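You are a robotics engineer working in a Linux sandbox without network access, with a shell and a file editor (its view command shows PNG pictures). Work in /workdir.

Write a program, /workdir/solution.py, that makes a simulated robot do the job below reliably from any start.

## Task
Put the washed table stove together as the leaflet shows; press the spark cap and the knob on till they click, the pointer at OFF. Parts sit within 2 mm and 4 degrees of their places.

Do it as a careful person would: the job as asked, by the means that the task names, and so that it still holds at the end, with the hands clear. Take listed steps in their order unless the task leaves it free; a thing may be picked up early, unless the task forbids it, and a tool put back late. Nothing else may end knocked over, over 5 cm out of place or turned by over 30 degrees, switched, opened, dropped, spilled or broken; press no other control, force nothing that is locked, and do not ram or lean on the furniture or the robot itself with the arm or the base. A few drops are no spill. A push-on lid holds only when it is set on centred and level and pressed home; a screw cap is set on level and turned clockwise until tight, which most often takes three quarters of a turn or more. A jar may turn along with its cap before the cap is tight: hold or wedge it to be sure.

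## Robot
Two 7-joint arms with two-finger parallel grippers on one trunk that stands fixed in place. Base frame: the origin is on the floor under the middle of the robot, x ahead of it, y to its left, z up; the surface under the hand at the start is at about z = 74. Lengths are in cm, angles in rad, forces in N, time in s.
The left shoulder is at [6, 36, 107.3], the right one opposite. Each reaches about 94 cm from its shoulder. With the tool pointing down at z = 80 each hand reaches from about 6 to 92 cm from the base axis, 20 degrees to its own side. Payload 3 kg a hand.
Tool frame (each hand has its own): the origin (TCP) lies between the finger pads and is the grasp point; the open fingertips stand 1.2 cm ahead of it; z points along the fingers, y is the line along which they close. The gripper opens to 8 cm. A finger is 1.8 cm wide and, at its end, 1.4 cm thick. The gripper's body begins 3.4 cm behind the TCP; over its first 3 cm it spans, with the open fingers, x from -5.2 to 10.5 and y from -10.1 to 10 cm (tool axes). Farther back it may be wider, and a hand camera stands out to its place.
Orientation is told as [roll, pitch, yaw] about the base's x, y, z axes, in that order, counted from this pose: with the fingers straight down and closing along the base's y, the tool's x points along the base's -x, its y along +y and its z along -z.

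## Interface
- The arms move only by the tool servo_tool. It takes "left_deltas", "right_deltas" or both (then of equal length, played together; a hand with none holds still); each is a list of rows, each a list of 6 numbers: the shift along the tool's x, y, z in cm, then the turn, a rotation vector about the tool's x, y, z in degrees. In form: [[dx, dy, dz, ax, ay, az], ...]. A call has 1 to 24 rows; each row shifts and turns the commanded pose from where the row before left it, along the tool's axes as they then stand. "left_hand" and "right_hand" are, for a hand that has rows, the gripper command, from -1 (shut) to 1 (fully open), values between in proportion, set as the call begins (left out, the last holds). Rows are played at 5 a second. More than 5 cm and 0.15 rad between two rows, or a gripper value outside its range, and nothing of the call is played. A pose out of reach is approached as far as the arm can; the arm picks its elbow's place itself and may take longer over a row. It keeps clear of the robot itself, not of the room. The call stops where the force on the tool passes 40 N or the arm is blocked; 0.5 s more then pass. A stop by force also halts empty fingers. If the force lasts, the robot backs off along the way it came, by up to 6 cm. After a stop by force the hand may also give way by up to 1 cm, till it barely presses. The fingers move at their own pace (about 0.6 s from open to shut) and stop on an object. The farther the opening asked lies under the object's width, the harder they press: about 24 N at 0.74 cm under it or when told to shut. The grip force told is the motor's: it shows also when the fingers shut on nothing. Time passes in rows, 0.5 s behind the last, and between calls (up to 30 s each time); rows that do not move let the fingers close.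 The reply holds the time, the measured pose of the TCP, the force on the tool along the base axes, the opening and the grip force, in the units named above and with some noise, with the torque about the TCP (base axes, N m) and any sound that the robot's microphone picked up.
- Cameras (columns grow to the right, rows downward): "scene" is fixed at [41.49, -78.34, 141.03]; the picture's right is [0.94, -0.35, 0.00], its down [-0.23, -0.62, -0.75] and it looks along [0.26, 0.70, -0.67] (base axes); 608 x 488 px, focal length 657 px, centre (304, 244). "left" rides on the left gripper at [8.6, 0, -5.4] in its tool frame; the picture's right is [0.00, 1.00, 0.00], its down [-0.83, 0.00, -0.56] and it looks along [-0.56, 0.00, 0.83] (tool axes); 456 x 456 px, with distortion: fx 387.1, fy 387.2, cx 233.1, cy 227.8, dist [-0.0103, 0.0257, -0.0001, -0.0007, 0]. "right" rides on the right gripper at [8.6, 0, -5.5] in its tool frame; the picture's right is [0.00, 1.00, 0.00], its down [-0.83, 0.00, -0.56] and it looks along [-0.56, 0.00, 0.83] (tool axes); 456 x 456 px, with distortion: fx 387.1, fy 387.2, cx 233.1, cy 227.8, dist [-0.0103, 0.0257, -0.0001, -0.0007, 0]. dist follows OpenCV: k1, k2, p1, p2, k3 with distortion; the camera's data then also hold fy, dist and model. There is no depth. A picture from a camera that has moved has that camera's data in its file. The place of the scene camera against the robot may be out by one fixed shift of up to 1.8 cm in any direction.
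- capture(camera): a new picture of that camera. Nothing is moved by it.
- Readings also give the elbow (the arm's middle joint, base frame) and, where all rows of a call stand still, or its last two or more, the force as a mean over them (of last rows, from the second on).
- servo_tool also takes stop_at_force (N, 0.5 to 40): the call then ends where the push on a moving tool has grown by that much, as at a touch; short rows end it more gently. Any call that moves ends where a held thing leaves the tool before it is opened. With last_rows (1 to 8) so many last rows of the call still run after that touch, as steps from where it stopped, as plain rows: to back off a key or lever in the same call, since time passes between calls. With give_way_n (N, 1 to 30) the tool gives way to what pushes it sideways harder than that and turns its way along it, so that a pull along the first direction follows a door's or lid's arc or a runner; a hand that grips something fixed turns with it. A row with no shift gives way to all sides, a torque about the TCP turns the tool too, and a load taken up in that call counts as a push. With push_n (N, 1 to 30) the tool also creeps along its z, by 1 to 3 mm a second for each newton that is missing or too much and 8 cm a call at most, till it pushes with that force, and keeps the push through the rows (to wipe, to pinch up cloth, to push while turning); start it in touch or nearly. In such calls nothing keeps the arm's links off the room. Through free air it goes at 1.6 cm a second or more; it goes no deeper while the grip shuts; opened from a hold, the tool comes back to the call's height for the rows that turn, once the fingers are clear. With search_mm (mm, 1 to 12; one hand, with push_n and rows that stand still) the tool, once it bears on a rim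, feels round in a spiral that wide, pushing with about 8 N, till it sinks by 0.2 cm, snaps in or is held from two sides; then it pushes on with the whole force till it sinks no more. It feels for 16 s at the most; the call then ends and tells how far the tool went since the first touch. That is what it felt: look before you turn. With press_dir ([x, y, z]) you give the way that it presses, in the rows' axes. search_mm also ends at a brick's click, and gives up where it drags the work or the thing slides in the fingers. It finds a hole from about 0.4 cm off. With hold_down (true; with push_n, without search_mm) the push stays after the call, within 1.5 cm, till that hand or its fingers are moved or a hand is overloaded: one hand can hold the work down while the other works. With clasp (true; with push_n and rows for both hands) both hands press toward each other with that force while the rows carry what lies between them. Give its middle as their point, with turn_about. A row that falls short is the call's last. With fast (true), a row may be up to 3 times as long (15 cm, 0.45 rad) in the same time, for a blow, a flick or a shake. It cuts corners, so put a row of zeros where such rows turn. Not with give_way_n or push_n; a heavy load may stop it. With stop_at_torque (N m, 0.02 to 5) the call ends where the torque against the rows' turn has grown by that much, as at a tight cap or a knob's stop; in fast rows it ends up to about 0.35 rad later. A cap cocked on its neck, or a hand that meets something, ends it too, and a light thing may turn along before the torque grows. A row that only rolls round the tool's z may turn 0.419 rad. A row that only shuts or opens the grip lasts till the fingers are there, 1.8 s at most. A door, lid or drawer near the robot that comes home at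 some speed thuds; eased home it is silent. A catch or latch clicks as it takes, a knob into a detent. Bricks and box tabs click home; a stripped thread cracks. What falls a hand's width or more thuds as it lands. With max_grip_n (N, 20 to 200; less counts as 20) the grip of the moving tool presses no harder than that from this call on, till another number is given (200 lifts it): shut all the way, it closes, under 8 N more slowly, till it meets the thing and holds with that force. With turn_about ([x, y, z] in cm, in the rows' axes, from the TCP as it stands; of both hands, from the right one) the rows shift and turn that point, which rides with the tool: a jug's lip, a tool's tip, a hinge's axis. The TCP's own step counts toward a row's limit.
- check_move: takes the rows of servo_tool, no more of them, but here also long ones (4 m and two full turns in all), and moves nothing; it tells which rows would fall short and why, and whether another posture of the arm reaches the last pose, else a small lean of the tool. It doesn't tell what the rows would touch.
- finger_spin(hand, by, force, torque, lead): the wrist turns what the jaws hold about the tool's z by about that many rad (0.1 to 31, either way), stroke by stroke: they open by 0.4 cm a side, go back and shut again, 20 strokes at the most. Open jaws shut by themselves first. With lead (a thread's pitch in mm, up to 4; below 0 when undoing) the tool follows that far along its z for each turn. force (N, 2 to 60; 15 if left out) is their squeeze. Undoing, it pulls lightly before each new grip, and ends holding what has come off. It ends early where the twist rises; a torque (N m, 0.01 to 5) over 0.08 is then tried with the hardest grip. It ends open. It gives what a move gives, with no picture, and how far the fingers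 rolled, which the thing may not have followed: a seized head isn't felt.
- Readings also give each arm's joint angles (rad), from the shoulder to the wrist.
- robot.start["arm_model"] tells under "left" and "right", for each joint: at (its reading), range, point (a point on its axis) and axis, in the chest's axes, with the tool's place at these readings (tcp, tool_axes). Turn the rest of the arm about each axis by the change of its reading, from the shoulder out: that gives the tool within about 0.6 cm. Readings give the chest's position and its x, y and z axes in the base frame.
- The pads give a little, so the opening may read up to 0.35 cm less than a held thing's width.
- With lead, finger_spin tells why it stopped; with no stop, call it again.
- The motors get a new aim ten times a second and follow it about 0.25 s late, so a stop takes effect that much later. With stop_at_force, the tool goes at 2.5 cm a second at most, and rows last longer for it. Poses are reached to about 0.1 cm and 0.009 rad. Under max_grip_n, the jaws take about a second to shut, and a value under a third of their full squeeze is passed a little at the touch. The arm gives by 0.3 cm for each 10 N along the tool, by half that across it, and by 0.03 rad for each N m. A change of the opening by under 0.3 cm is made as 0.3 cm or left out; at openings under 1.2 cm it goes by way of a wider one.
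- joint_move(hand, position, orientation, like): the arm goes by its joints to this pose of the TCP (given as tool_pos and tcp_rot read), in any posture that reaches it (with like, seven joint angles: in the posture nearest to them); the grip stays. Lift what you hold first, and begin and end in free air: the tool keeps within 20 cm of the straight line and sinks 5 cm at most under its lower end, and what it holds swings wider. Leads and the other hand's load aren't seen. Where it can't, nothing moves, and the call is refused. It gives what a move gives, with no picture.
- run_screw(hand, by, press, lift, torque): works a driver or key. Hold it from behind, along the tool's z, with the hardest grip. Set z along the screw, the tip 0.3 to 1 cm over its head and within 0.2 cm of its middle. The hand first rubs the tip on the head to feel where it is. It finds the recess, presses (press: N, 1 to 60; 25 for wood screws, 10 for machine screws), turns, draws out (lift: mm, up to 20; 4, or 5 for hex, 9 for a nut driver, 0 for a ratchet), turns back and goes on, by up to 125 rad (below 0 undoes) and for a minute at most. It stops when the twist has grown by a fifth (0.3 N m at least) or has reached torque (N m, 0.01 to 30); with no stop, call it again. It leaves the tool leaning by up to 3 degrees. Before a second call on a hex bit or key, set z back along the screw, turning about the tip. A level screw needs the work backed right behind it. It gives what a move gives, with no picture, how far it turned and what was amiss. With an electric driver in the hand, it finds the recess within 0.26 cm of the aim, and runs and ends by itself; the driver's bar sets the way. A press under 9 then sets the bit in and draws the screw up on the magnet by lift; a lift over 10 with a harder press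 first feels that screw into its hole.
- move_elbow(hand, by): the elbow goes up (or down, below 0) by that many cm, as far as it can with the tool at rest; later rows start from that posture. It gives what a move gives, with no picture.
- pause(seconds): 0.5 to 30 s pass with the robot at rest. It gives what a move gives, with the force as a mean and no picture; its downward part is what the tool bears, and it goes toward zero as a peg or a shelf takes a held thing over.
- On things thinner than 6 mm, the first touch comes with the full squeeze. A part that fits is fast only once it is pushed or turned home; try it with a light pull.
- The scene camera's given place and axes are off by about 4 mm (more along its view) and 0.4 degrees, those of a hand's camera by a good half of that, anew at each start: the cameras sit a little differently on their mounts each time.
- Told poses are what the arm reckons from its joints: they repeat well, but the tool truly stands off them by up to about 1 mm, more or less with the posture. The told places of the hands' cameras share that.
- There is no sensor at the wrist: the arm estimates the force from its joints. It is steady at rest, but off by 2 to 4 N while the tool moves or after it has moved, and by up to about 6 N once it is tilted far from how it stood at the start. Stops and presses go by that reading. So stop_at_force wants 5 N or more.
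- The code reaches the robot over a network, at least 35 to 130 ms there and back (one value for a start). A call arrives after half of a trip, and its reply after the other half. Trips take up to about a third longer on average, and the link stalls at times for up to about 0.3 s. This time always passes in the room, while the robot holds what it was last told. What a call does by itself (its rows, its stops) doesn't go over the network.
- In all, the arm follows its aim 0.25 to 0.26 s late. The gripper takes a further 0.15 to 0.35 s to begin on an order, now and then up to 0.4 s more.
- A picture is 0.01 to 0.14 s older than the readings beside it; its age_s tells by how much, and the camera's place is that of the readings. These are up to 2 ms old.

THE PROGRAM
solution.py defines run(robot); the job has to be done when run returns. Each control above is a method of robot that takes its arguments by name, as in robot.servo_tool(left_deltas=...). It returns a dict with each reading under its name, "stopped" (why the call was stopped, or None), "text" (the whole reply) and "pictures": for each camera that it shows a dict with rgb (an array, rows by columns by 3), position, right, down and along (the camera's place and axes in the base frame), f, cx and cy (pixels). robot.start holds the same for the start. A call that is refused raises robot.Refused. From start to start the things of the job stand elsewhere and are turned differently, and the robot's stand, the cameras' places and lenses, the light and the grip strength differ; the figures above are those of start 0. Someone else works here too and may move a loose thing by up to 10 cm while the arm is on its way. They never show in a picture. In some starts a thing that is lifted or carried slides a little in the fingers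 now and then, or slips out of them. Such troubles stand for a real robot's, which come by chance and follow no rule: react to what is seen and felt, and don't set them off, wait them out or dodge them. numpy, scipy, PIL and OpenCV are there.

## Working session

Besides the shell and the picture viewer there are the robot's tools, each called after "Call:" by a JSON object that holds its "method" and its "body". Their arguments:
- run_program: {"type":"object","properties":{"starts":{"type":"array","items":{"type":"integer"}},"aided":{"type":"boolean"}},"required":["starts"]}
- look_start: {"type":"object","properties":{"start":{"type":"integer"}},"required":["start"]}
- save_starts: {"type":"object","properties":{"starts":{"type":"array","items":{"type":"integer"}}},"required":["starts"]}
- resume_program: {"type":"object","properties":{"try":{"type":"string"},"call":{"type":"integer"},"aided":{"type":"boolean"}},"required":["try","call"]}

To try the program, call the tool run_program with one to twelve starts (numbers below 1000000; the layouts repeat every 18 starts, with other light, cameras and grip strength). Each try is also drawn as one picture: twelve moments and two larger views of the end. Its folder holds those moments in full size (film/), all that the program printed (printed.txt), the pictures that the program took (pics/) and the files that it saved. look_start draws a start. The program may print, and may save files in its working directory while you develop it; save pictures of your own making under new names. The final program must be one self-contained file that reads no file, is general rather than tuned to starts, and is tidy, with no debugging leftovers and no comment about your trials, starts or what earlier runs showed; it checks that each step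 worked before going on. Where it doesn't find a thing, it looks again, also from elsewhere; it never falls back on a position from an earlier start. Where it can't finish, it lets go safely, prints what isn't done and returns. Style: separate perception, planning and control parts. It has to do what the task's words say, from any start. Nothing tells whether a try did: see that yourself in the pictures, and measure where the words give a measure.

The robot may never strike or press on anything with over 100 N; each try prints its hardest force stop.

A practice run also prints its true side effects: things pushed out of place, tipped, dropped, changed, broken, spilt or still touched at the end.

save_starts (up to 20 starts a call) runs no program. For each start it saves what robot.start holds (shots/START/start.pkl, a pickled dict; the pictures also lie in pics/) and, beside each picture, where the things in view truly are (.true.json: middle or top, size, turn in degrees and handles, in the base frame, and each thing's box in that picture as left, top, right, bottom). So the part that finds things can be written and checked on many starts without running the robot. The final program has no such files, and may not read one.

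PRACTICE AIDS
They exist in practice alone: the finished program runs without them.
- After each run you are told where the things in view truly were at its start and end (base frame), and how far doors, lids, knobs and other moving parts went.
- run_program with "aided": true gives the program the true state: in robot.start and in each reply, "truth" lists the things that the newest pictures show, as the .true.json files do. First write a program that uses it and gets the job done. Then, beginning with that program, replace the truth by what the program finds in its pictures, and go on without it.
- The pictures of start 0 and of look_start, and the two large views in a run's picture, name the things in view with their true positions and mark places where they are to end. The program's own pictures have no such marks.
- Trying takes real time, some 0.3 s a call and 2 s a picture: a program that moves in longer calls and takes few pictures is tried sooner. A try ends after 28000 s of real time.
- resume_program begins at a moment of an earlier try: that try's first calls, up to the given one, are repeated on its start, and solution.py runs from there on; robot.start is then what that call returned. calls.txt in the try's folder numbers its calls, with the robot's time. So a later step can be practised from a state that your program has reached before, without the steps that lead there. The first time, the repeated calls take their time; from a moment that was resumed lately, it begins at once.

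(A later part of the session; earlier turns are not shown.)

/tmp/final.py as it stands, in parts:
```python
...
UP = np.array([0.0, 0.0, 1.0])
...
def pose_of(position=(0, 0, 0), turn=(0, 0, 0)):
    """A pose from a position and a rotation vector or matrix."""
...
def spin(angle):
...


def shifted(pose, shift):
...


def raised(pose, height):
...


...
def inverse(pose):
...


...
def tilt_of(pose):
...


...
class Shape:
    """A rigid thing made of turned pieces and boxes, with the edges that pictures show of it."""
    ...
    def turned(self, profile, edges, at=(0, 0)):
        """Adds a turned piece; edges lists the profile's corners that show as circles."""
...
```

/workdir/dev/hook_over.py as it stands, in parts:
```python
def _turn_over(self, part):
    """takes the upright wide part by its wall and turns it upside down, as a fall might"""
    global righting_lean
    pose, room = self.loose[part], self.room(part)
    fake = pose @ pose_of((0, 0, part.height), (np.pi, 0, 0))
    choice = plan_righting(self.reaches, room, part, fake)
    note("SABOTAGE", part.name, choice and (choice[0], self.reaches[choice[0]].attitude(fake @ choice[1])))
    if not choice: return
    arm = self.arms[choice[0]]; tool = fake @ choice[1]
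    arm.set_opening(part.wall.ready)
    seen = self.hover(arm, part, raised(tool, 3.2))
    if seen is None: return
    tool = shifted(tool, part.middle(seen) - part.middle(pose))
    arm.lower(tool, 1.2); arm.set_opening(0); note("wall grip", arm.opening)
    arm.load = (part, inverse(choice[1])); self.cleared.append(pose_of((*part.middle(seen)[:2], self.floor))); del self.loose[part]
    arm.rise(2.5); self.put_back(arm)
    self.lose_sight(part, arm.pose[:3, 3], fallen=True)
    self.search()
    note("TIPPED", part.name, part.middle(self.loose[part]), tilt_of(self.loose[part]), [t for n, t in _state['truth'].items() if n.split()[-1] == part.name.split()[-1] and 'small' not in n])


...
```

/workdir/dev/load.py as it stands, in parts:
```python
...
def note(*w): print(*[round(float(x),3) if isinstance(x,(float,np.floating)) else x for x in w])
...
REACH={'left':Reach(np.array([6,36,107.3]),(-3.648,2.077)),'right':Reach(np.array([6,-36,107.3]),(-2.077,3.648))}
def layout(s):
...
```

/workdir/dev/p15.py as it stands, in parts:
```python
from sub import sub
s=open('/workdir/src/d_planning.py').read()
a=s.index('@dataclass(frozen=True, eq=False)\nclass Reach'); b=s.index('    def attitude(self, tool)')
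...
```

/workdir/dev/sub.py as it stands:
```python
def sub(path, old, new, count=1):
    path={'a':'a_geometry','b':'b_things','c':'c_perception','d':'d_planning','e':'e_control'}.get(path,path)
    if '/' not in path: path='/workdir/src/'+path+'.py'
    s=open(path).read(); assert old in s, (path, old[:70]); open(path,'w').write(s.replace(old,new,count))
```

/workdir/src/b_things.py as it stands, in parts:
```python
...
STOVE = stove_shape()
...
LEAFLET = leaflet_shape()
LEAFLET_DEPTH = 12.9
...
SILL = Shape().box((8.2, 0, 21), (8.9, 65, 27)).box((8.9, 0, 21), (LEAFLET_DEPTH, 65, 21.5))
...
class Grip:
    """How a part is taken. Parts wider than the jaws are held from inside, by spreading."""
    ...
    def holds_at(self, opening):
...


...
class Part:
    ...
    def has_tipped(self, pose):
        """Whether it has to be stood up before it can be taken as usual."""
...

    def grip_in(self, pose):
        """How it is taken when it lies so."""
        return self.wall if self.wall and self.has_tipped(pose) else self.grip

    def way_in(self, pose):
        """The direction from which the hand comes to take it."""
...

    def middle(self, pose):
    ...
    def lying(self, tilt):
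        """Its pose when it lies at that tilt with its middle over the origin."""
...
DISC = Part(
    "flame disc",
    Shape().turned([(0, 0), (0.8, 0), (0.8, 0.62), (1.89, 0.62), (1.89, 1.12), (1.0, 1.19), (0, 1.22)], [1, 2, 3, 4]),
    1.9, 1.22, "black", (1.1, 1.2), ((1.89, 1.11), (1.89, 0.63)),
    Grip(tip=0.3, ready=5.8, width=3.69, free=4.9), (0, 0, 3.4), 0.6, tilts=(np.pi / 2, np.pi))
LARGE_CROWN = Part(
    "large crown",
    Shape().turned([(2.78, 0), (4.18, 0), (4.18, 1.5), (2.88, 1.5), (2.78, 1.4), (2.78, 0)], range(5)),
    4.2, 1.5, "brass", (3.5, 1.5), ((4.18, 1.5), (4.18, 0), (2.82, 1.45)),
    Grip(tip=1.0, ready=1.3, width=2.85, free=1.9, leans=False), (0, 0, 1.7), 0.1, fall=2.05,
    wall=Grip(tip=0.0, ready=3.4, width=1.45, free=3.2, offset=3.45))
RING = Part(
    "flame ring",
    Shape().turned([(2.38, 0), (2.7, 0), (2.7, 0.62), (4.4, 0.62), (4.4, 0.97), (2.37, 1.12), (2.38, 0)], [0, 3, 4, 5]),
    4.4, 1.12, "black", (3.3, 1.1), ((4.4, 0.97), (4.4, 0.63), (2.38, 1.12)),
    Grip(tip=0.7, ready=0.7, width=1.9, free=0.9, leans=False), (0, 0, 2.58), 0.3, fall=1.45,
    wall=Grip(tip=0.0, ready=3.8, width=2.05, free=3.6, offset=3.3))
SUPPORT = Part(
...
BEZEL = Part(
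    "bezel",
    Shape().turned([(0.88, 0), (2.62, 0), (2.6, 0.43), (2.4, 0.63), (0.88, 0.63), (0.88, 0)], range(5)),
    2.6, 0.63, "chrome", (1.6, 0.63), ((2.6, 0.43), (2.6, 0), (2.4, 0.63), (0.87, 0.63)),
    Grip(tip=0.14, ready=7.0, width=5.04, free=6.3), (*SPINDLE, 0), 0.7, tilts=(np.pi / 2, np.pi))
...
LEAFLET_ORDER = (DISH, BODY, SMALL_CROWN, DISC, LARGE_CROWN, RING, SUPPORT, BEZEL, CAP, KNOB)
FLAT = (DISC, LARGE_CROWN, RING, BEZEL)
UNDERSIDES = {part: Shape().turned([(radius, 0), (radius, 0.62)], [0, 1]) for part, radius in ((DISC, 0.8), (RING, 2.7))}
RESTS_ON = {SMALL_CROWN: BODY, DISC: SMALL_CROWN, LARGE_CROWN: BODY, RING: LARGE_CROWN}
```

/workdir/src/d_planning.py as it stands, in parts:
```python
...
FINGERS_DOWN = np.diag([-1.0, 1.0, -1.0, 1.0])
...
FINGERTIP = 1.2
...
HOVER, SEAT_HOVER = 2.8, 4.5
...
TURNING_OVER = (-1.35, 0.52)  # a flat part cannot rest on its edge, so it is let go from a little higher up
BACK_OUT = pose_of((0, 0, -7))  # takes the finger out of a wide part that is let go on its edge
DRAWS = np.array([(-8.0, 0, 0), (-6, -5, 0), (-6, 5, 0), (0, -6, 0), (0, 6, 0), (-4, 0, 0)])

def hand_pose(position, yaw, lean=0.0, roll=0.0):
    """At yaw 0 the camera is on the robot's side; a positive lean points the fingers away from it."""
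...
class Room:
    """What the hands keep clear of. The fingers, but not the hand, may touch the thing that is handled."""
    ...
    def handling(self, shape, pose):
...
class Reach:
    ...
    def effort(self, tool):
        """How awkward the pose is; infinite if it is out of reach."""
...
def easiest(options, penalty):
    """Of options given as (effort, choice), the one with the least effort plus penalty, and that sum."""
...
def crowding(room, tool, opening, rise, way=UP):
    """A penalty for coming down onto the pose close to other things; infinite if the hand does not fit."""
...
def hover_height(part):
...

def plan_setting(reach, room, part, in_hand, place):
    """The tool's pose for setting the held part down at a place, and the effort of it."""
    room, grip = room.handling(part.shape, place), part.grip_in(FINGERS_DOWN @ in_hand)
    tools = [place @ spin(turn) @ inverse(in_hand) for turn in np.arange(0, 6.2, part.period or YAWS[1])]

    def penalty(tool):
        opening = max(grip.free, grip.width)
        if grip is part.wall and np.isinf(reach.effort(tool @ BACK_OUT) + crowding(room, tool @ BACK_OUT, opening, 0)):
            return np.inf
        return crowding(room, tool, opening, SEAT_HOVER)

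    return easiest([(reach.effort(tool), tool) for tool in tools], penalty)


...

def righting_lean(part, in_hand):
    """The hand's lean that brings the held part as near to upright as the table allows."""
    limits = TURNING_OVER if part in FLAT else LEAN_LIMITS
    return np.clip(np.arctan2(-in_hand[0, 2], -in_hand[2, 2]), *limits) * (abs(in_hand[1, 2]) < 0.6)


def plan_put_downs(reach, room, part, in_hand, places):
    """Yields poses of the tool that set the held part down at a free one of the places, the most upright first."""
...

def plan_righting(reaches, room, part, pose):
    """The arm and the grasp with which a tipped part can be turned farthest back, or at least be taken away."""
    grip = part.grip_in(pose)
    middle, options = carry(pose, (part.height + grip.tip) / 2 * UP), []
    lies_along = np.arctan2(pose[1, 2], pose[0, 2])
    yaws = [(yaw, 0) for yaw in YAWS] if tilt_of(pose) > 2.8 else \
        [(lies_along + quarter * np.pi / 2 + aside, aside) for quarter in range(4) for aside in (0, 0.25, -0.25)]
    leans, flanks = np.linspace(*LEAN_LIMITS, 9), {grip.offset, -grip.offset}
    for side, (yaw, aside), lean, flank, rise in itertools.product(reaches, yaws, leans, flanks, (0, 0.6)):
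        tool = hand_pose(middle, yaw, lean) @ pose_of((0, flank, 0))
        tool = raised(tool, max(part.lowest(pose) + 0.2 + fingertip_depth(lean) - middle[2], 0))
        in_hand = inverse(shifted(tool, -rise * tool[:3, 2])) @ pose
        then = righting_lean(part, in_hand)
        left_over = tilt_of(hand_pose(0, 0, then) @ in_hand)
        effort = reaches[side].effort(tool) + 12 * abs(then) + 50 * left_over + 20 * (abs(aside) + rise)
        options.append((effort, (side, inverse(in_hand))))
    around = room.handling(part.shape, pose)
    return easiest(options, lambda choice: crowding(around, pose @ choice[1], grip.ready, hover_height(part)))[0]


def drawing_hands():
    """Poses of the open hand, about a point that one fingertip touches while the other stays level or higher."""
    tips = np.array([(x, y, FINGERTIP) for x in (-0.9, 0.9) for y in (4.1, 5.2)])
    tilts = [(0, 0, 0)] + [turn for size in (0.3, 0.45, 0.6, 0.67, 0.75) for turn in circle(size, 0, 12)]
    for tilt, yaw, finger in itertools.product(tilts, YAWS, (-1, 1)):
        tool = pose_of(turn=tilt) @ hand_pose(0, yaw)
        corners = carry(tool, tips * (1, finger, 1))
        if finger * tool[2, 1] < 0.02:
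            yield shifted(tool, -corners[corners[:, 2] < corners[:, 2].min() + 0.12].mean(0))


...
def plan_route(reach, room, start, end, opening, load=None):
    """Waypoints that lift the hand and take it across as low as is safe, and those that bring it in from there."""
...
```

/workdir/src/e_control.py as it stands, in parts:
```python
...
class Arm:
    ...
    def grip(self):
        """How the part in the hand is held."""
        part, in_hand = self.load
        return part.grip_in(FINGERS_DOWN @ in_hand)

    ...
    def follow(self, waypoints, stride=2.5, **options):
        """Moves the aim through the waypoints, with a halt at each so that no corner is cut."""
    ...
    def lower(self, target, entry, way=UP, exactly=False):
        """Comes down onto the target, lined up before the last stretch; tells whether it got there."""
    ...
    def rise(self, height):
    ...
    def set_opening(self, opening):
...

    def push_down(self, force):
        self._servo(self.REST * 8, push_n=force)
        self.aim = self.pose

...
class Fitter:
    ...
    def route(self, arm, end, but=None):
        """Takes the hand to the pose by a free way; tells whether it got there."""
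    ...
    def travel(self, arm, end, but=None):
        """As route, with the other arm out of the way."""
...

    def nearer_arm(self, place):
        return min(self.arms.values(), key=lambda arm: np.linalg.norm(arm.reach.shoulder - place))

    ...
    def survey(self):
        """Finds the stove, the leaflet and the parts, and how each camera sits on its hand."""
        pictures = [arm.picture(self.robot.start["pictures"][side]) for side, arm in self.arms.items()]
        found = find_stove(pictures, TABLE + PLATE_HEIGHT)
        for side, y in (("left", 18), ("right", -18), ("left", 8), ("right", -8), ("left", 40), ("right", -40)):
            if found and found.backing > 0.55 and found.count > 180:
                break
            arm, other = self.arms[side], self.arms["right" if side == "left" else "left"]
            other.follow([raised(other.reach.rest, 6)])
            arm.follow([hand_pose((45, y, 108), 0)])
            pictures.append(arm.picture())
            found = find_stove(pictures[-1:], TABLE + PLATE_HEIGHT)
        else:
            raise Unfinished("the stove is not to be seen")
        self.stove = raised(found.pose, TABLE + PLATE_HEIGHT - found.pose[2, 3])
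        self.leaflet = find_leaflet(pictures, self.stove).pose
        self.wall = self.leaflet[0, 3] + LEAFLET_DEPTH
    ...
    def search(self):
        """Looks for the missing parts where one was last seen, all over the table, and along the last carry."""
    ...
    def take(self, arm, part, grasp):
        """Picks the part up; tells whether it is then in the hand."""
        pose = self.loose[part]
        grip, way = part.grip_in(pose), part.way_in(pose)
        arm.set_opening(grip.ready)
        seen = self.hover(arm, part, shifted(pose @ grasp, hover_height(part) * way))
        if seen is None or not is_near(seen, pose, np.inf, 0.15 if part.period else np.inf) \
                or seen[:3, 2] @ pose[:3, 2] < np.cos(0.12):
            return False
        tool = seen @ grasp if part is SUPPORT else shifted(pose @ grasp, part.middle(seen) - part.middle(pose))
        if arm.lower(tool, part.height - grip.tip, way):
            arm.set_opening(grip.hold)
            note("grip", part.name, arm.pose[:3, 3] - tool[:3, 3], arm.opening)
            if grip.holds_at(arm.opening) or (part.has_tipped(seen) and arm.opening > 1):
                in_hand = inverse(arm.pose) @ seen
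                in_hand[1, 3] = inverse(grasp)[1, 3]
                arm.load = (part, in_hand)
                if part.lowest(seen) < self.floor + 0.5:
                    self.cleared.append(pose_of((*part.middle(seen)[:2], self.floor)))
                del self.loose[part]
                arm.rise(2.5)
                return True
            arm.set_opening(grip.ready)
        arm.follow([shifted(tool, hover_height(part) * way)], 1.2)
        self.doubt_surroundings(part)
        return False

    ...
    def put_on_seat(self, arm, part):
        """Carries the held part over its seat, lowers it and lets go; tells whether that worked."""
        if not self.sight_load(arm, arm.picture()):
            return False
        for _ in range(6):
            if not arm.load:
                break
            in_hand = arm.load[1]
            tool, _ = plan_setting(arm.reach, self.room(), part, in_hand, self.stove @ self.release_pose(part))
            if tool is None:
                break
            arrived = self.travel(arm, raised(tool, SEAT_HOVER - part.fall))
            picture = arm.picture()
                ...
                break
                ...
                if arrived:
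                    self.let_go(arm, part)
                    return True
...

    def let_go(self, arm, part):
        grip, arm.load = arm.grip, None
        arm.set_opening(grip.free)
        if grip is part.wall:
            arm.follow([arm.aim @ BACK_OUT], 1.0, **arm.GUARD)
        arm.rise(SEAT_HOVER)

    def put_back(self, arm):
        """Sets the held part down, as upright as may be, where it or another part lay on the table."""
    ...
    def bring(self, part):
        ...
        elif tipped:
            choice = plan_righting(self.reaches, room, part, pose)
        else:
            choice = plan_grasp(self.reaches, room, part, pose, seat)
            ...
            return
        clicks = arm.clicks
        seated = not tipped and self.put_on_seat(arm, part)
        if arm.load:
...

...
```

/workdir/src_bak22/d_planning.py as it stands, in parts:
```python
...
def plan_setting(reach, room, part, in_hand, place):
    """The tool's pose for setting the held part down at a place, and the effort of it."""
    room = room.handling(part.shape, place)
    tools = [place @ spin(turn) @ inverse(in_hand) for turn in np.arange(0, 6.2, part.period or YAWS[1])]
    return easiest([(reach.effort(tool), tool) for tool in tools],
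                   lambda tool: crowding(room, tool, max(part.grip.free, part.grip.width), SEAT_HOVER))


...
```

Call:
{"method": "run_program", "body": {"starts": [244,245,246,247], "aided": true}}

```text
start 244: the program ran to its end; ended at 973 s after 239 calls; force stops 0; side effects: ts crown on the floor; picture: runs/038_start244/film.png
truly, at the start (base frame, cm): blue spill dish middle [64.9, -8.9, 74.7], turned -90.0 degrees; burner body middle [44.1, -7.4, 75.4], turned 47.0 degrees; small brass crown middle [45.7, 31.9, 75.0], turned 83.0 degrees; small flame disc middle [43.1, 38.4, 74.6], turned -156.0 degrees; large brass crown middle [49.7, -22.1, 74.7], turned 31.0 degrees; black flame ring middle [53.1, 47.5, 74.5], turned -10.0 degrees; pan support middle [60.4, 32.2, 77.0], turned 2.0 degrees; chrome bezel middle [64.3, -24.6, 74.3], turned -91.0 degrees; stove knob middle [71.4, -24.6, 75.1], turned 47.0 degrees; red spark cap middle [49.1, 39.1, 74.8], turned -85.0 degrees; table stove middle [58.5, 11.0, 77.5], turned -90.0 degrees; sweets plate middle [51.8, -50.0, 74.8], turned 90.0 degrees; stove leaflet middle [81.4, 5.3, 88.7], turned -89.0 degrees; press handle middle [49.8, 59.3, 74.8], turned -180.0 degrees
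truly, at the end (base frame, cm): blue spill dish middle [60.9, 11.0, 79.7], turned -90.0 degrees; burner body middle [61.0, 11.1, 80.5], turned 107.0 degrees; small brass crown middle [61.0, 11.0, 82.0], turned 113.0 degrees; small flame disc middle [61.1, 11.0, 83.0], turned -171.0 degrees; black flame ring middle [53.1, 47.5, 74.5], turned -10.0 degrees; pan support middle [60.4, 32.2, 77.0], turned 2.0 degrees; chrome bezel middle [64.3, -24.6, 74.3], turned -91.0 degrees; stove knob middle [71.4, -24.6, 75.1], turned 47.0 degrees; red spark cap middle [49.1, 39.1, 74.8], turned -85.0 degrees; steel katori bowl middle [37.8, -43.5, 75.4], turned 90.0 degrees; steel katori bowl middle [37.8, -54.5, 75.4], turned 90.0 degrees; table stove middle [58.5, 11.0, 77.5], turned -90.0 degrees; coconut cham-cham middle [51.8, -47.2, 75.5], turned -180.0 degrees; coconut cham-cham middle [51.8, -52.7, 75.5], turned -180.0 degrees; sweets plate middle [51.8, -50.0, 74.8], turned 90.0 degrees; stove leaflet middle [81.4, 5.3, 88.7], turned -89.0 degrees
Stopped: the large crown is not to be found
Not done: large crown (not fitted); flame ring (not fitted); pan support (not fitted); bezel (not fitted); spark cap (not fitted); knob (not fitted)

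start 245: the program ran to its end; ended at 1511 s after 361 calls; force stops 0; side effects: none; picture: runs/038_start245/film.png
truly, at the start (base frame, cm): blue spill dish middle [73.8, -14.5, 74.7], turned -86.0 degrees; burner body middle [58.8, -12.0, 75.4], turned 128.0 degrees; small brass crown middle [65.2, 30.3, 75.0], turned 155.0 degrees; small flame disc middle [52.6, 21.6, 74.6], turned -14.0 degrees; large brass crown middle [61.1, -28.4, 74.7], turned 86.0 degrees; black flame ring middle [59.8, 40.4, 74.5], turned -20.0 degrees; pan support middle [78.9, 31.4, 77.0], turned 84.0 degrees; chrome bezel middle [76.7, -32.4, 74.3], turned -36.0 degrees; stove knob middle [93.6, -28.5, 75.1], turned -112.0 degrees; red spark cap middle [60.7, 22.4, 74.8], turned 148.0 degrees; stove leaflet middle [90.5, -0.7, 88.7], turned -91.0 degrees; table stove middle [68.5, 6.0, 77.5], turned -90.0 degrees; steel katori bowl middle [47.8, -48.5, 75.4], turned 90.0 degrees
truly, at the end (base frame, cm): blue spill dish middle [70.9, 6.0, 79.7], turned -86.0 degrees; burner body middle [71.0, 6.1, 80.5], turned 113.0 degrees; small brass crown middle [71.0, 6.1, 82.0], turned 155.0 degrees; small flame disc middle [71.0, 6.0, 83.0], turned -14.0 degrees; large brass crown middle [74.4, -13.7, 78.1], turned 12.0 degrees; black flame ring middle [59.8, 40.4, 74.5], turned -20.0 degrees; pan support middle [78.9, 31.4, 77.0], turned 84.0 degrees; chrome bezel middle [76.7, -32.4, 74.3], turned -36.0 degrees; stove knob middle [93.6, -28.5, 75.1], turned -112.0 degrees; red spark cap middle [60.7, 22.4, 74.8], turned 148.0 degrees; steel katori bowl middle [47.8, -48.5, 75.4], turned 90.0 degrees; table stove middle [68.5, 6.0, 77.5], turned -90.0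 degrees; steel katori bowl middle [47.8, -59.5, 75.4], turned 90.0 degrees; coconut cham-cham middle [61.8, -52.2, 75.5], turned -180.0 degrees; sweets plate middle [61.8, -55.0, 74.8], turned 90.0 degrees; coconut cham-cham middle [61.8, -57.7, 75.5], turned -180.0 degrees
Stopped: the large crown is not to be found
Not done: large crown (not fitted); flame ring (not fitted); pan support (not fitted); bezel (not fitted); spark cap (not fitted); knob (not fitted)

start 246: the program ran to its end; ended at 1010 s after 237 calls; force stops 0; side effects: ts crown is still touched; picture: runs/038_start246/film.png
truly, at the start (base frame, cm): blue spill dish middle [64.6, -8.5, 74.7], turned -83.0 degrees; burner body middle [49.3, -7.7, 75.4], turned 174.0 degrees; small brass crown middle [54.4, 25.8, 75.0], turned 12.0 degrees; small flame disc middle [60.4, 26.1, 74.6], turned 156.0 degrees; large brass crown middle [47.1, -23.5, 74.7], turned 84.0 degrees; black flame ring middle [51.3, 43.5, 74.5], turned 122.0 degrees; pan support middle [74.4, 46.0, 77.0], turned -123.0 degrees; chrome bezel middle [56.7, -22.2, 74.3], turned -80.0 degrees; stove knob middle [82.9, -24.5, 75.1], turned -100.0 degrees; red spark cap middle [45.7, 24.4, 74.8], turned 156.0 degrees; table stove middle [58.5, 11.0, 77.5], turned -90.0 degrees; stove leaflet middle [81.3, 3.7, 88.7], turned -89.0 degrees; press handle middle [49.8, 59.3, 74.8], turned -180.0 degrees
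truly, at the end (base frame, cm): blue spill dish middle [60.9, 11.1, 79.7], turned -83.0 degrees; burner body middle [61.0, 11.0, 80.5], turned -141.0 degrees; small brass crown middle [61.0, 11.1, 82.0], turned 72.0 degrees; small flame disc middle [61.0, 11.0, 83.0], turned -129.0 degrees; large brass crown middle [37.7, -48.7, 99.9], turned 21.0 degrees; black flame ring middle [51.3, 43.5, 74.5], turned 122.0 degrees; pan support middle [74.4, 46.0, 77.0], turned -123.0 degrees; chrome bezel middle [56.7, -22.2, 74.3], turned -80.0 degrees; stove knob middle [82.9, -24.5, 75.1], turned -100.0 degrees; red spark cap middle [45.7, 24.4, 74.8], turned 156.0 degrees; steel katori bowl middle [37.8, -43.5, 75.4], turned 90.0 degrees; steel katori bowl middle [37.8, -54.5, 75.4], turned 90.0 degrees; table stove middle [58.5, 11.0, 77.5], turned -90.0 degrees; coconut cham-cham middle [51.8, -47.2, 75.5], turned -180.0 degrees; coconut cham-cham middle [51.8, -52.7, 75.5], turned -180.0 degrees; sweets plate middle [51.8, -50.0, 74.8], turned 90.0 degrees
Stopped: the large crown is not to be found
Not done: large crown (not fitted); flame ring (not fitted); pan support (not fitted); bezel (not fitted); spark cap (not fitted); knob (not fitted)

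start 247: the program ran to its end; ended at 970 s after 233 calls; force stops 0; side effects: none; picture: runs/038_start247/film.png
truly, at the start (base frame, cm): blue spill dish middle [65.1, -12.1, 74.7], turned -91.0 degrees; burner body middle [44.1, -9.7, 75.4], turned 116.0 degrees; small brass crown middle [47.6, 34.6, 75.0], turned -90.0 degrees; small flame disc middle [50.4, 28.8, 74.6], turned -146.0 degrees; large brass crown middle [48.2, -22.6, 74.7], turned -167.0 degrees; black flame ring middle [50.5, 49.0, 74.5], turned 24.0 degrees; pan support middle [69.8, 39.2, 77.0], turned 34.0 degrees; chrome bezel middle [58.6, -24.7, 74.3], turned -91.0 degrees; stove knob middle [80.1, -22.7, 75.1], turned -133.0 degrees; red spark cap middle [47.7, 39.7, 74.8], turned -69.0 degrees; table stove middle [58.5, 11.0, 77.5], turned -90.0 degrees; stove leaflet middle [80.7, 4.0, 88.7], turned -92.0 degrees; coconut cham-cham middle [51.8, -47.2, 75.5], turned -180.0 degrees; steel katori bowl middle [37.8, -43.5, 75.4], turned 90.0 degrees; sweets plate middle [51.8, -50.0, 74.8], turned 90.0 degrees
truly, at the end (base frame, cm): blue spill dish middle [61.0, 11.0, 79.7], turned -94.0 degrees; burner body middle [61.0, 11.0, 80.5], turned 147.0 degrees; small brass crown middle [61.0, 11.0, 82.0], turned -46.0 degrees; small flame disc middle [61.0, 11.0, 83.0], turned -86.0 degrees; large brass crown middle [46.3, -21.5, 78.1], turned -55.0 degrees; black flame ring middle [50.5, 49.0, 74.5], turned 24.0 degrees; pan support middle [69.8, 39.2, 77.0], turned 34.0 degrees; chrome bezel middle [58.6, -24.7, 74.3], turned -91.0 degrees; stove knob middle [80.1, -22.7, 75.1], turned -133.0 degrees; red spark cap middle [47.7, 39.7, 74.8], turned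 -69.0 degrees; steel katori bowl middle [37.8, -43.5, 75.4], turned 90.0 degrees; steel katori bowl middle [37.8, -54.5, 75.4], turned 90.0 degrees; table stove middle [58.5, 11.0, 77.5], turned -90.0 degrees; coconut cham-cham middle [51.8, -47.2, 75.5], turned -180.0 degrees; coconut cham-cham middle [51.8, -52.7, 75.5], turned -180.0 degrees; sweets plate middle [51.8, -50.0, 74.8], turned 90.0 degrees
Stopped: the large crown is not to be found
Not done: large crown (not fitted); flame ring (not fitted); pan support (not fitted); bezel (not fitted); spark cap (not fitted); knob (not fitted)
```

```bash
cd /workdir; for s in 244 245 246 247; do echo == $s; grep -A9 "SABOTAGE" runs/038_start$s/notes.txt | cut -c1-200; done; python3 - <<'E'
import pickle,glob,numpy as np
np.set_printoptions(precision=1,suppress=True)
for d in sorted(glob.glob('/workdir/runs/038*')):
    L=pickle.load(open(d+'/log.pkl','rb')); print(d)
    import re
    c=int(re.search(r'c(\d+) p\d+\] putback',open(d+'/notes.txt').read()).group(1))
    for l in L:
        if c-4<=l['call']<=c+5:
            t=l['truth'].get('large brass crown'); print(l['call'],l['pose'][:3,3],l['pose'][:3,2].round(2),l['opening'],l['force'],t and (t['centre'],t.get('tilt')))
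E
```

```text
== 244
[224s c123 p31] SABOTAGE large crown ('right', (array([-0.45, -0.26,  0.  ]), np.float64(-1.0471975511965976)))
[245s c128 p32] standing large crown [ 49.695 -22.201  74.037] 0.0 0.782 173
[251s c132 p32] wall grip 1.55
[262s c137 p32] putback large crown [ 61.841 -10.667  78.74 ] (array([ 1.304,  0.349, -0.   ]), np.float64(-1.3089969389957474)) [ 0.109 -0.013 -0.02 ]
[277s c142 p32]   reply right [ 42.98 -39.41 101.97] [2.4, 0.5, 0.2] 7.97  ['heard: thud, thud, thud']
[278s c143 p32] unwind right [ 37.92 -44.94 101.98] [-1.307, -1.087, 0.965, 2.738, 0.852, 1.337, -0.967]
[291s c149 p34] dropped large crown  0
[321s c151 p35] dropped large crown  0
[354s c153 p36] dropped large crown  0
[457s c199 p54] dropped large crown  0
== 245
[223s c121 p31] SABOTAGE large crown ('right', (array([-0.45, -0.26,  0.  ]), np.float64(-1.0471975511965979)))
[245s c127 p32] standing large crown [ 61.201 -28.419  74.068] 0.0 0.756 175
[251s c131 p32] wall grip 1.56
[262s c136 p32] putback large crown [ 70.85  -16.328  78.682] (array([ 1.304,  0.349, -0.   ]), np.float64(-1.3089969389957479)) [-0.01   0.008 -0.042]
[277s c141 p32]   reply right [ 70.03 -24.66  91.83] [2.4, 0.3, -0.3] 8.0  ['heard: thud']
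[281s c145 p34] dropped large crown  0
[311s c147 p35] dropped large crown  0
[342s c149 p36] dropped large crown [ 79.774 -32.629  78.118] 0.48:0.09 [ 78.604 -32.377  79.611] 0.12:0.08 [ 73.028 -32.269  79.769] 0.24:0.08 3
[448s c195 p54] dropped large crown  0
[477s c197 p55] dropped large crown  0
== 246
[222s c119 p31] SABOTAGE large crown ('right', (array([-0.45, -0.26,  0.  ]), np.float64(-1.0471975511965974)))
[245s c124 p32] standing large crown [ 47.085 -23.534  74.009] 0.0 0.757 202
[251s c128 p32] wall grip 1.56
[257s c130 p32] unwind right [ 38.09 -45.03 101.93] [-0.459, -0.628, 0.188, 2.796, 0.134, 0.974, -0.382]
[276s c135 p32] putback large crown [52.906 -7.653 78.645] (array([ 1.304,  0.349, -0.   ]), np.float64(-1.3089969389957476)) [ 0.004 -0.037 -0.015]
[295s c144 p34] dropped large crown [ 55.53  -22.161  78.064] 0.87:0.08 [ 55.449 -22.469  78.079] 0.74:0.08 [ 55.785 -22.627  77.647] 0.66:0.07 4
[328s c146 p35] dropped large crown [ 64.    -15.329  80.248] 0.47:0.06 [ 63.99  -16.144  78.05 ] 0.81:0.05 [ 65.387 -15.561  78.95 ] 0.53:0.04 4
[362s c148 p36] dropped large crown [ 44.906 -20.752  79.571] 0.51:0.06 1
[402s c156 p39] unwind right [ 38.03 -44.99 102.02] [2.077, 0.846, -2.365, 2.761, 0.616, 1.141, -0.771]
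[480s c197 p54] dropped large crown [ 55.501 -22.153  77.427] 0.75:0.09 [ 55.511 -22.562  78.27 ] 0.71:0.08 [ 55.584 -22.692  77.784] 0.77:0.07 4
== 247
[216s c120 p31] SABOTAGE large crown ('right', (array([-0.45, -0.26,  0.  ]), np.float64(-1.0471975511965974)))
[238s c125 p32] standing large crown [ 48.112 -22.57   74.043] 0.0 0.772 181
[244s c129 p32] wall grip 1.56
[251s c131 p32] unwind right [ 37.9  -44.85 102.18] [-0.463, -0.642, 0.197, 2.796, 0.136, 0.986, -0.38]
[268s c136 p32] putback large crown [ 47.164 -19.134  78.732] (array([-0.675,  1.169,  0.   ]), np.float64(0.5235987755982987)) [ 0.006  0.054 -0.032]
[286s c145 p34] dropped large crown  0
[316s c147 p35] dropped large crown  0
[349s c149 p36] dropped large crown [ 44.712 -22.872  76.954] 0.55:0.09 [ 44.906 -22.876  77.379] 0.55:0.08 [ 44.735 -22.816  77.072] 0.55:0.03 3
[450s c193 p54] dropped large crown  0
[479s c195 p55] dropped large crown  0
/workdir/runs/038_start244
133 [ 46.7 -23.9  78.2] [ 0.2 -0.4 -0.9] 1.55 [-0.8, 0.3, -2.3] ([49.8, -22.4, 77.2], 0)
134 [ 60.4 -11.9  83.3] [-0.2  0.9 -0.4] 1.55 [3.2, 1.2, -1.3] ([63.5, -10.0, 83.3], 97)
135 [ 61.8 -10.7  83.4] [-0.2  0.9 -0.2] 1.55 [2.3, 0.6, -0.7] ([64.9, -8.8, 83.4], 107)
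136 [ 61.8 -10.6  79.5] [-0.2  0.9 -0.2] 1.55 [2.6, 2.0, -1.1] ([64.9, -8.8, 79.5], 107)
137 [ 62.  -10.7  78.7] [-0.2  0.9 -0.2] 1.55 [3.4, 1.1, -1.6] ([65.0, -8.8, 78.8], 107)
138 [ 61.9 -10.7  78.7] [-0.2  0.9 -0.2] 3.16 [3.6, 0.7, -0.2] ([65.3, -9.5, 78.0], 117)
139 [ 63.6 -17.4  80.3] [-0.2  0.9 -0.2] 3.16 [2.0, 2.5, -1.1] ([66.5, -17.4, 78.7], 82)
140 [ 63.6 -17.3  84.8] [-0.2  0.9 -0.2] 3.16 [3.9, 1.1, -3.1] ([66.5, -17.3, 83.2], 82)
141 [ 63.6 -17.3  84.8] [-0.2  0.9 -0.2] 7.97 [3.8, 0.5, -1.8] ([68.7, -16.6, 83.2], 82)
142 [ 43.  -39.4 102. ] [-0.1  0.3 -1. ] 7.97 [2.4, 0.5, 0.2] ([71.0, 26.7, 5.2], 94)
/workdir/runs/038_start245
132 [ 58.2 -30.2  78.2] [ 0.2 -0.4 -0.9] 1.56 [-1.1, 1.2, -4.7] ([61.2, -28.7, 77.2], 0)
133 [ 70.3 -17.   83.2] [-0.2  0.9 -0.3] 1.56 [1.1, -2.2, -2.8] ([73.3, -15.1, 83.2], 102)
134 [ 71.  -16.4  83.3] [-0.2  0.9 -0.2] 1.56 [1.8, -0.6, -3.4] ([74.0, -14.5, 83.3], 107)
135 [ 70.9 -16.4  79.4] [-0.2  0.9 -0.2] 1.56 [0.5, -1.5, -1.5] ([73.9, -14.5, 79.4], 107)
136 [ 70.8 -16.3  78.6] [-0.2  0.9 -0.2] 1.56 [2.3, -1.5, -1.7] ([73.8, -14.4, 78.7], 107)
137 [ 70.8 -16.3  78.6] [-0.3  0.9 -0.2] 3.16 [2.2, -0.9, -1.2] ([73.8, -15.5, 78.0], 118)
138 [ 72.7 -22.9  80.1] [-0.3  0.9 -0.2] 3.16 [1.5, 2.0, -2.6] ([76.4, -23.5, 78.7], 80)
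139 [ 72.7 -22.9  84.6] [-0.3  0.9 -0.2] 3.16 [2.4, -1.2, -3.7] ([76.4, -23.4, 83.2], 81)
140 [ 72.6 -22.9  84.6] [-0.3  0.9 -0.2] 8.0 [1.9, -0.5, -4.4] ([78.6, -22.9, 83.1], 77)
141 [ 70.  -24.7  91.8] [-0.2  0.2 -1. ] 8.0 [2.4, 0.3, -0.3] ([59.7, -6.2, 77.9], 124)
/workdir/runs/038_start246
131 [ 38. -45. 102.] [-0. -0. -1.] 1.53 [2.5, 1.3, -2.0] ([37.7, -48.4, 101.1], 27)
132 [ 52.9  -7.7 102.2] [-0.2  0.9 -0.2] 1.53 [0.2, -0.3, -3.0] ([49.4, -7.5, 102.2], 105)
133 [52.8 -7.5 83.2] [-0.2  0.9 -0.2] 1.53 [0.3, -0.4, -0.5] ([49.3, -7.4, 83.3], 105)
134 [52.9 -7.5 79.4] [-0.2  0.9 -0.2] 1.53 [1.0, -0.9, -2.0] ([49.3, -7.3, 79.4], 105)
135 [52.9 -7.7 78.6] [-0.2  0.9 -0.2] 1.53 [-0.4, 1.0, -1.6] ([49.4, -7.5, 78.7], 105)
136 [52.9 -7.7 78.6] [-0.2  0.9 -0.2] 3.22 [0.4, 1.3, -0.5] ([50.4, -8.5, 78.0], 118)
137 [ 54.6 -14.2  80.1] [-0.2  0.9 -0.2] 3.25 [-0.3, 3.4, -3.3] ([52.0, -16.4, 78.6], 78)
138 [ 54.6 -14.3  84.6] [-0.2  0.9 -0.2] 3.25 [0.5, 1.0, -3.4] ([52.0, -16.5, 83.1], 78)
139 [ 54.6 -14.2  84.6] [-0.2  0.9 -0.2] 7.98 [-0.2, 1.1, -3.8] ([49.4, -16.9, 83.1], 78)
140 [ 52.5 -16.2  91.7] [-0.2  0.3 -0.9] 7.98 [0.7, 2.6, -3.1] ([53.1, -20.4, 88.5], 91)
/workdir/runs/038_start247
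132 [ 38. -45. 102.] [ 0. -0. -1.] 1.54 [0.4, -1.4, -3.2] ([37.8, -48.4, 101.0], 29)
133 [ 47.1 -19.1 102. ] [-0.8 -0.5 -0.2] 1.47 [4.7, 1.2, -3.7] ([47.8, -22.6, 101.9], 98)
134 [ 47.2 -19.1  83.2] [-0.8 -0.5 -0.2] 1.47 [4.6, 1.1, -4.5] ([47.8, -22.7, 83.0], 98)
135 [ 47.1 -19.1  79.3] [-0.8 -0.5 -0.2] 1.47 [4.0, 1.3, -3.5] ([47.8, -22.7, 79.2], 98)
136 [ 47.2 -19.1  78.7] [-0.8 -0.5 -0.2] 1.47 [3.9, 1.6, -4.5] ([47.8, -22.6, 78.5], 99)
137 [ 47.2 -19.1  78.7] [-0.8 -0.5 -0.2] 3.17 [4.0, 1.6, -2.3] ([46.3, -21.5, 78.1], 90)
138 [ 53.1 -15.7  80.2] [-0.8 -0.5 -0.2] 3.17 [4.3, 1.1, -2.0] ([46.3, -21.5, 78.1], 90)
139 [ 53.  -15.7  84.7] [-0.8 -0.5 -0.2] 3.17 [3.9, 1.7, -2.8] ([46.3, -21.5, 78.1], 90)
140 [ 53.  -15.7  84.7] [-0.8 -0.5 -0.2] 8.01 [3.9, 1.6, -2.6] ([46.3, -21.5, 78.1], 90)
141 [ 50.1 -18.2  94.9] [-0.1 -0.1 -1. ] 8.01 [0.4, -1.3, -0.6] ([46.3, -21.5, 78.1], 90)
```

```bash
cd /workdir/dev && cat > p26.py <<'E'
from sub import sub
old=open('/workdir/src_bak22/d_planning.py').read(); new=open('/workdir/src/d_planning.py').read()
def body(s,name):
    i=s.index('def '+name+'('); return s[i:s.index('\n\n\n',i)]
for name in ('plan_setting','plan_righting','righting_lean'): sub('d',body(new,name),body(old,name))
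sub('d','''                   lambda tool: crowding(room, tool, max(part.grip.free, part.grip.width), SEAT_HOVER))
''','''                   lambda tool: crowding(room, tool, max(grip.free, grip.width), SEAT_HOVER))
''')
sub('d','''    room = room.handling(part.shape, place)
''','''    room, grip = room.handling(part.shape, place), part.grip_of(inverse(in_hand))
''')
sub('d','''BACK_OUT = pose_of((0, 0, -7))  # takes the finger out of a wide part that is let go on its edge
''','''APART = pose_of((0, 0, -10))  # how far a hand stands back before and after a hand-over
''')
sub('d','''def drawing_hands(''','''def plan_wall_grasp(reaches, room, part, pose):
    """The arm and the grasp with which a wide part that lies upside down is taken by its wall."""
    grip, over = part.wall, pose_of(part.height * UP, (np.pi, 0, 0))
    grasps = [over @ spin(turn) @ hand_pose((0, flank * grip.offset, grip.tip + FINGERTIP), 0)
              for turn in YAWS for flank in (1, -1)]
    around = room.handling(part.shape, pose)
    return easiest([(reaches[side].effort(pose @ grasp), (side, grasp)) for side in reaches for grasp in grasps],
                   lambda choice: crowding(around, pose @ choice[1], grip.ready, hover_height(part)))[0]


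def plan_hand_over(giver, taker, stove, part, in_hand):
    """The poses in which the giving and the taking hand face each other, level, on opposite walls of the part."""
    giving = hand_pose(0, np.sign(giver.shoulder[1]) * np.pi / 2, -np.pi / 2)
    giving = shifted(giving, -part.middle(giving @ in_hand))
    places = [pose_of((stove[0, 3] - back, 0, stove[2, 3] + 13)) for back in (4, 8, 12, 16)]
    return min(((place @ giving, place @ spin(np.pi) @ giving) for place in places),
               key=lambda poses: giver.effort(poses[0]) + taker.effort(poses[1]))


def drawing_hands(''')
sub('b','''    def grip_in(self, pose):
        """How it is taken when it lies so."""
        return self.wall if self.wall and self.has_tipped(pose) else self.grip
''','''    def grip_of(self, grasp):
        """How the tool holds it from that pose in the part's frame."""
        return self.wall if self.wall and np.hypot(*grasp[:2, 3]) > 2 else self.grip
''')
sub('b','Grip(tip=0.0, ready=3.4, width=1.45, free=3.2, offset=3.45)','Grip(tip=0.25, ready=3.4, width=1.5, free=3.2, offset=3.45)')
sub('b','Grip(tip=0.0, ready=3.8, width=2.05, free=3.6, offset=3.3)','Grip(tip=0.2, ready=3.8, width=2.05, free=3.6, offset=3.3)')
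sub('b','FLAT = (DISC, LARGE_CROWN, RING, BEZEL)\n','')
sub('b','''UNDERSIDES = {part: Shape().turned([(radius, 0), (radius, 0.62)], [0, 1]) for part, radius in ((DISC, 0.8), (RING, 2.7))}
''','''UNDERSIDES = {part: Shape().turned([(radius, 0), (radius, 0.62)], [0, 1])
              for part, radius in ((DISC, 0.8), (RING, 2.7))}
''')
sub('e','return part.grip_in(FINGERS_DOWN @ in_hand)','return part.grip_of(inverse(in_hand))')
sub('e','grip, way = part.grip_in(pose), part.way_in(pose)','grip, way = part.grip_of(grasp), part.way_in(pose)')
sub('e','''    def let_go(self, arm, part):
        grip, arm.load = arm.grip, None
        arm.set_opening(grip.free)
        if grip is part.wall:
            arm.follow([arm.aim @ BACK_OUT], 1.0, **arm.GUARD)
        arm.rise(SEAT_HOVER)

''','''    def hand_over(self, giver):
        """Turns the held part over by passing it to the other hand; gives the arm that last had it."""
        taker = self.other_arm(giver)
        part, in_hand = giver.load
        giving, taking = plan_hand_over(giver.reach, taker.reach, self.stove, part, in_hand)
        taker.set_opening(part.wall.ready)
        if not (self.travel(giver, giving) and self.route(taker, taking @ APART)):
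            return giver
        if taker.lower(taking, part.height + 1, -taking[:3, 2]):
            taker.set_opening(part.wall.hold)
        note("hand-over", part.name, giver.pose[:3, 3] - giving[:3, 3], taker.pose[:3, 3] - taking[:3, 3], taker.opening)
        holder, idle = (taker, giver) if part.wall.holds_at(taker.opening) else (giver, taker)
        holder.load, idle.load = (part, inverse(holder.pose) @ giver.pose @ in_hand), None
        idle.set_opening(part.wall.free)
        idle.follow([idle.aim @ APART], 1.0, **idle.GUARD)
        return holder

''')
sub('e','''    def push_down(''','''    def let_go(self):
        opening, self.load = self.grip.free, None
        self.set_opening(opening)
        self.rise(SEAT_HOVER)

    def push_down(''')
sub('e','self.let_go(arm, part)','arm.let_go()',2)
sub('e','''    def nearer_arm(''','''    def other_arm(self, arm):
        return self.arms["right" if arm.side == "left" else "left"]

    def nearer_arm(''')
sub('e','''            arm, other = self.arms[side], self.arms["right" if side == "left" else "left"]
''','''            arm, other = self.arms[side], self.other_arm(self.arms[side])
''')
sub('e','''            choice = plan_righting(self.reaches, room, part, pose)
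''','''            choice = (plan_wall_grasp if part.wall else plan_righting)(self.reaches, room, part, pose)
''')
sub('e','''        clicks = arm.clicks
        seated = not tipped''','''        if tipped and part.wall and arm.load:
            arm = self.hand_over(arm)
        clicks = arm.clicks
        seated = not tipped''')
sub('d','''    return np.clip(np.arctan2(-in_hand[0, 2], -in_hand[2, 2]), *limits) * (abs(in_hand[1, 2]) < 0.6)
''','''    if abs(in_hand[1, 2]) > 0.6 or (part.wall and in_hand[2, 2] > 0):
        return 0.0
    return np.clip(np.arctan2(-in_hand[0, 2], -in_hand[2, 2]), *limits)
''')
E
python3 p26.py; python3 - <<'E'
s=open('/workdir/dev/hook_over.py').read()
s=s.replace('plan_righting(','plan_wall_grasp(').replace('arm.rise(2.5); self.put_back(arm)','arm.rise(2.5); arm = self.hand_over(arm); self.put_back(arm)').replace('    global righting_lean\n','')
open('/workdir/dev/hook_over.py','w').write(s)
E
cat > q7.py <<'E'
from q5 import *
for s in range(0,18,3):
    st,L,loose=layout(s)
    for part in (LARGE_CROWN,RING):
        if part not in loose: continue
        gone=LEAFLET_ORDER[:LEAFLET_ORDER.index(part)]
        things=[(STOVE,st),(LEAFLET,L)]+[(q.shape,st@q.home if q in gone else x) for q,x in loose.items() if q is not part]
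        room=Room(74,st[0,3]-23,L[0,3]+LEAFLET_DEPTH,things+[(SILL,pose_of(L[:3,3]))])
        pose=pose_of(loose[part][:3,3])@part.lying(np.pi); t=time.time()
        c=plan_wall_grasp(REACH,room,part,pose)
        if not c: print(s,part.name,None); continue
        A=REACH[c[0]]; B=REACH['left' if c[0]=='right' else 'right']; ih=inverse(c[1])
        g,k=plan_hand_over(A,B,st,part,ih); ih2=inverse(k)@g@ih
        w1=plan_route(A,room,raised(pose@c[1],2.5),g,1.5,(part,ih)); w2=plan_route(B,room,B.rest,k@APART,3.5); w3=plan_route(A,room,g@APART,A.rest,3.5)
        downs=list(itertools.islice(plan_put_downs(B,room,part,ih2,[loose[q] for q in (*gone,part) if q in loose]),2))
        w4=downs and plan_route(B,room,k,raised(downs[0],4.5),1.5,(part,ih2))
        print(s,part.name,c[0],g[:3,3],k[:3,3],round(A.effort(g),1),round(B.effort(k),1),[bool(w) for w in (w1,w2,w3,w4)],[(d[:3,3],round(float(tilt_of(d@ih2)),2)) for d in downs[:1]])
E
python3 q7.py
```

```text
0 large crown right [70.45 -0.7  92.  ] [63.55  0.7  92.  ] inf inf [True, True, True, True] [(array([63.56, 16.02, 75.45]), 0.0)]
0 flame ring left [63.7   0.84 92.  ] [70.3  -0.84 92.  ] inf inf [True, True, True, True] [(array([ 70.02, -23.92,  75.4 ]), 0.0)]
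3 large crown right [63.55 -0.7  92.  ] [70.45  0.7  92.  ] inf inf [True, True, True, True] [(array([67.14, 25.38, 75.45]), 0.0)]
3 flame ring left [70.3   0.84 92.  ] [63.7  -0.84 92.  ] inf inf [True, True, True, True] [(array([ 74.47, -18.8 ,  75.4 ]), 0.0)]
6 large crown right [58.55 -0.7  92.  ] [65.45  0.7  92.  ] inf inf [True, True, True, True] [(array([ 51.84, -21.58,  75.45]), 0.0)]
6 flame ring left [58.7   0.84 92.  ] [65.3  -0.84 92.  ] inf inf [True, True, True, True] [(array([ 66.26, -18.81,  75.4 ]), 0.0)]
9 large crown right [58.55 -0.7  92.  ] [65.45  0.7  92.  ] inf inf [True, True, True, True] [(array([ 65.38, -16.28,  75.45]), 0.0)]
9 flame ring left [65.3   0.84 92.  ] [58.7  -0.84 92.  ] inf inf [True, True, True, True] [(array([ 69.26, -19.07,  75.4 ]), 0.0)]
12 large crown right [53.55 -0.7  92.  ] [60.45  0.7  92.  ] inf inf [True, True, True, True] [(array([ 62.48, -11.22,  75.45]), 0.0)]
12 flame ring left [60.3   0.84 92.  ] [53.7  -0.84 92.  ] inf inf [True, True, True, True] [(array([ 65.  , -11.78,  75.4 ]), 0.0)]
15 large crown right [65.45 -0.7  92.  ] [58.55  0.7  92.  ] inf inf [True, True, True, True] [(array([62.82, 21.27, 75.45]), 0.0)]
15 flame ring left [58.7   0.84 92.  ] [65.3  -0.84 92.  ] inf inf [True, True, True, True] [(array([58.8 , 17.73, 75.4 ]), 0.0)]
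```

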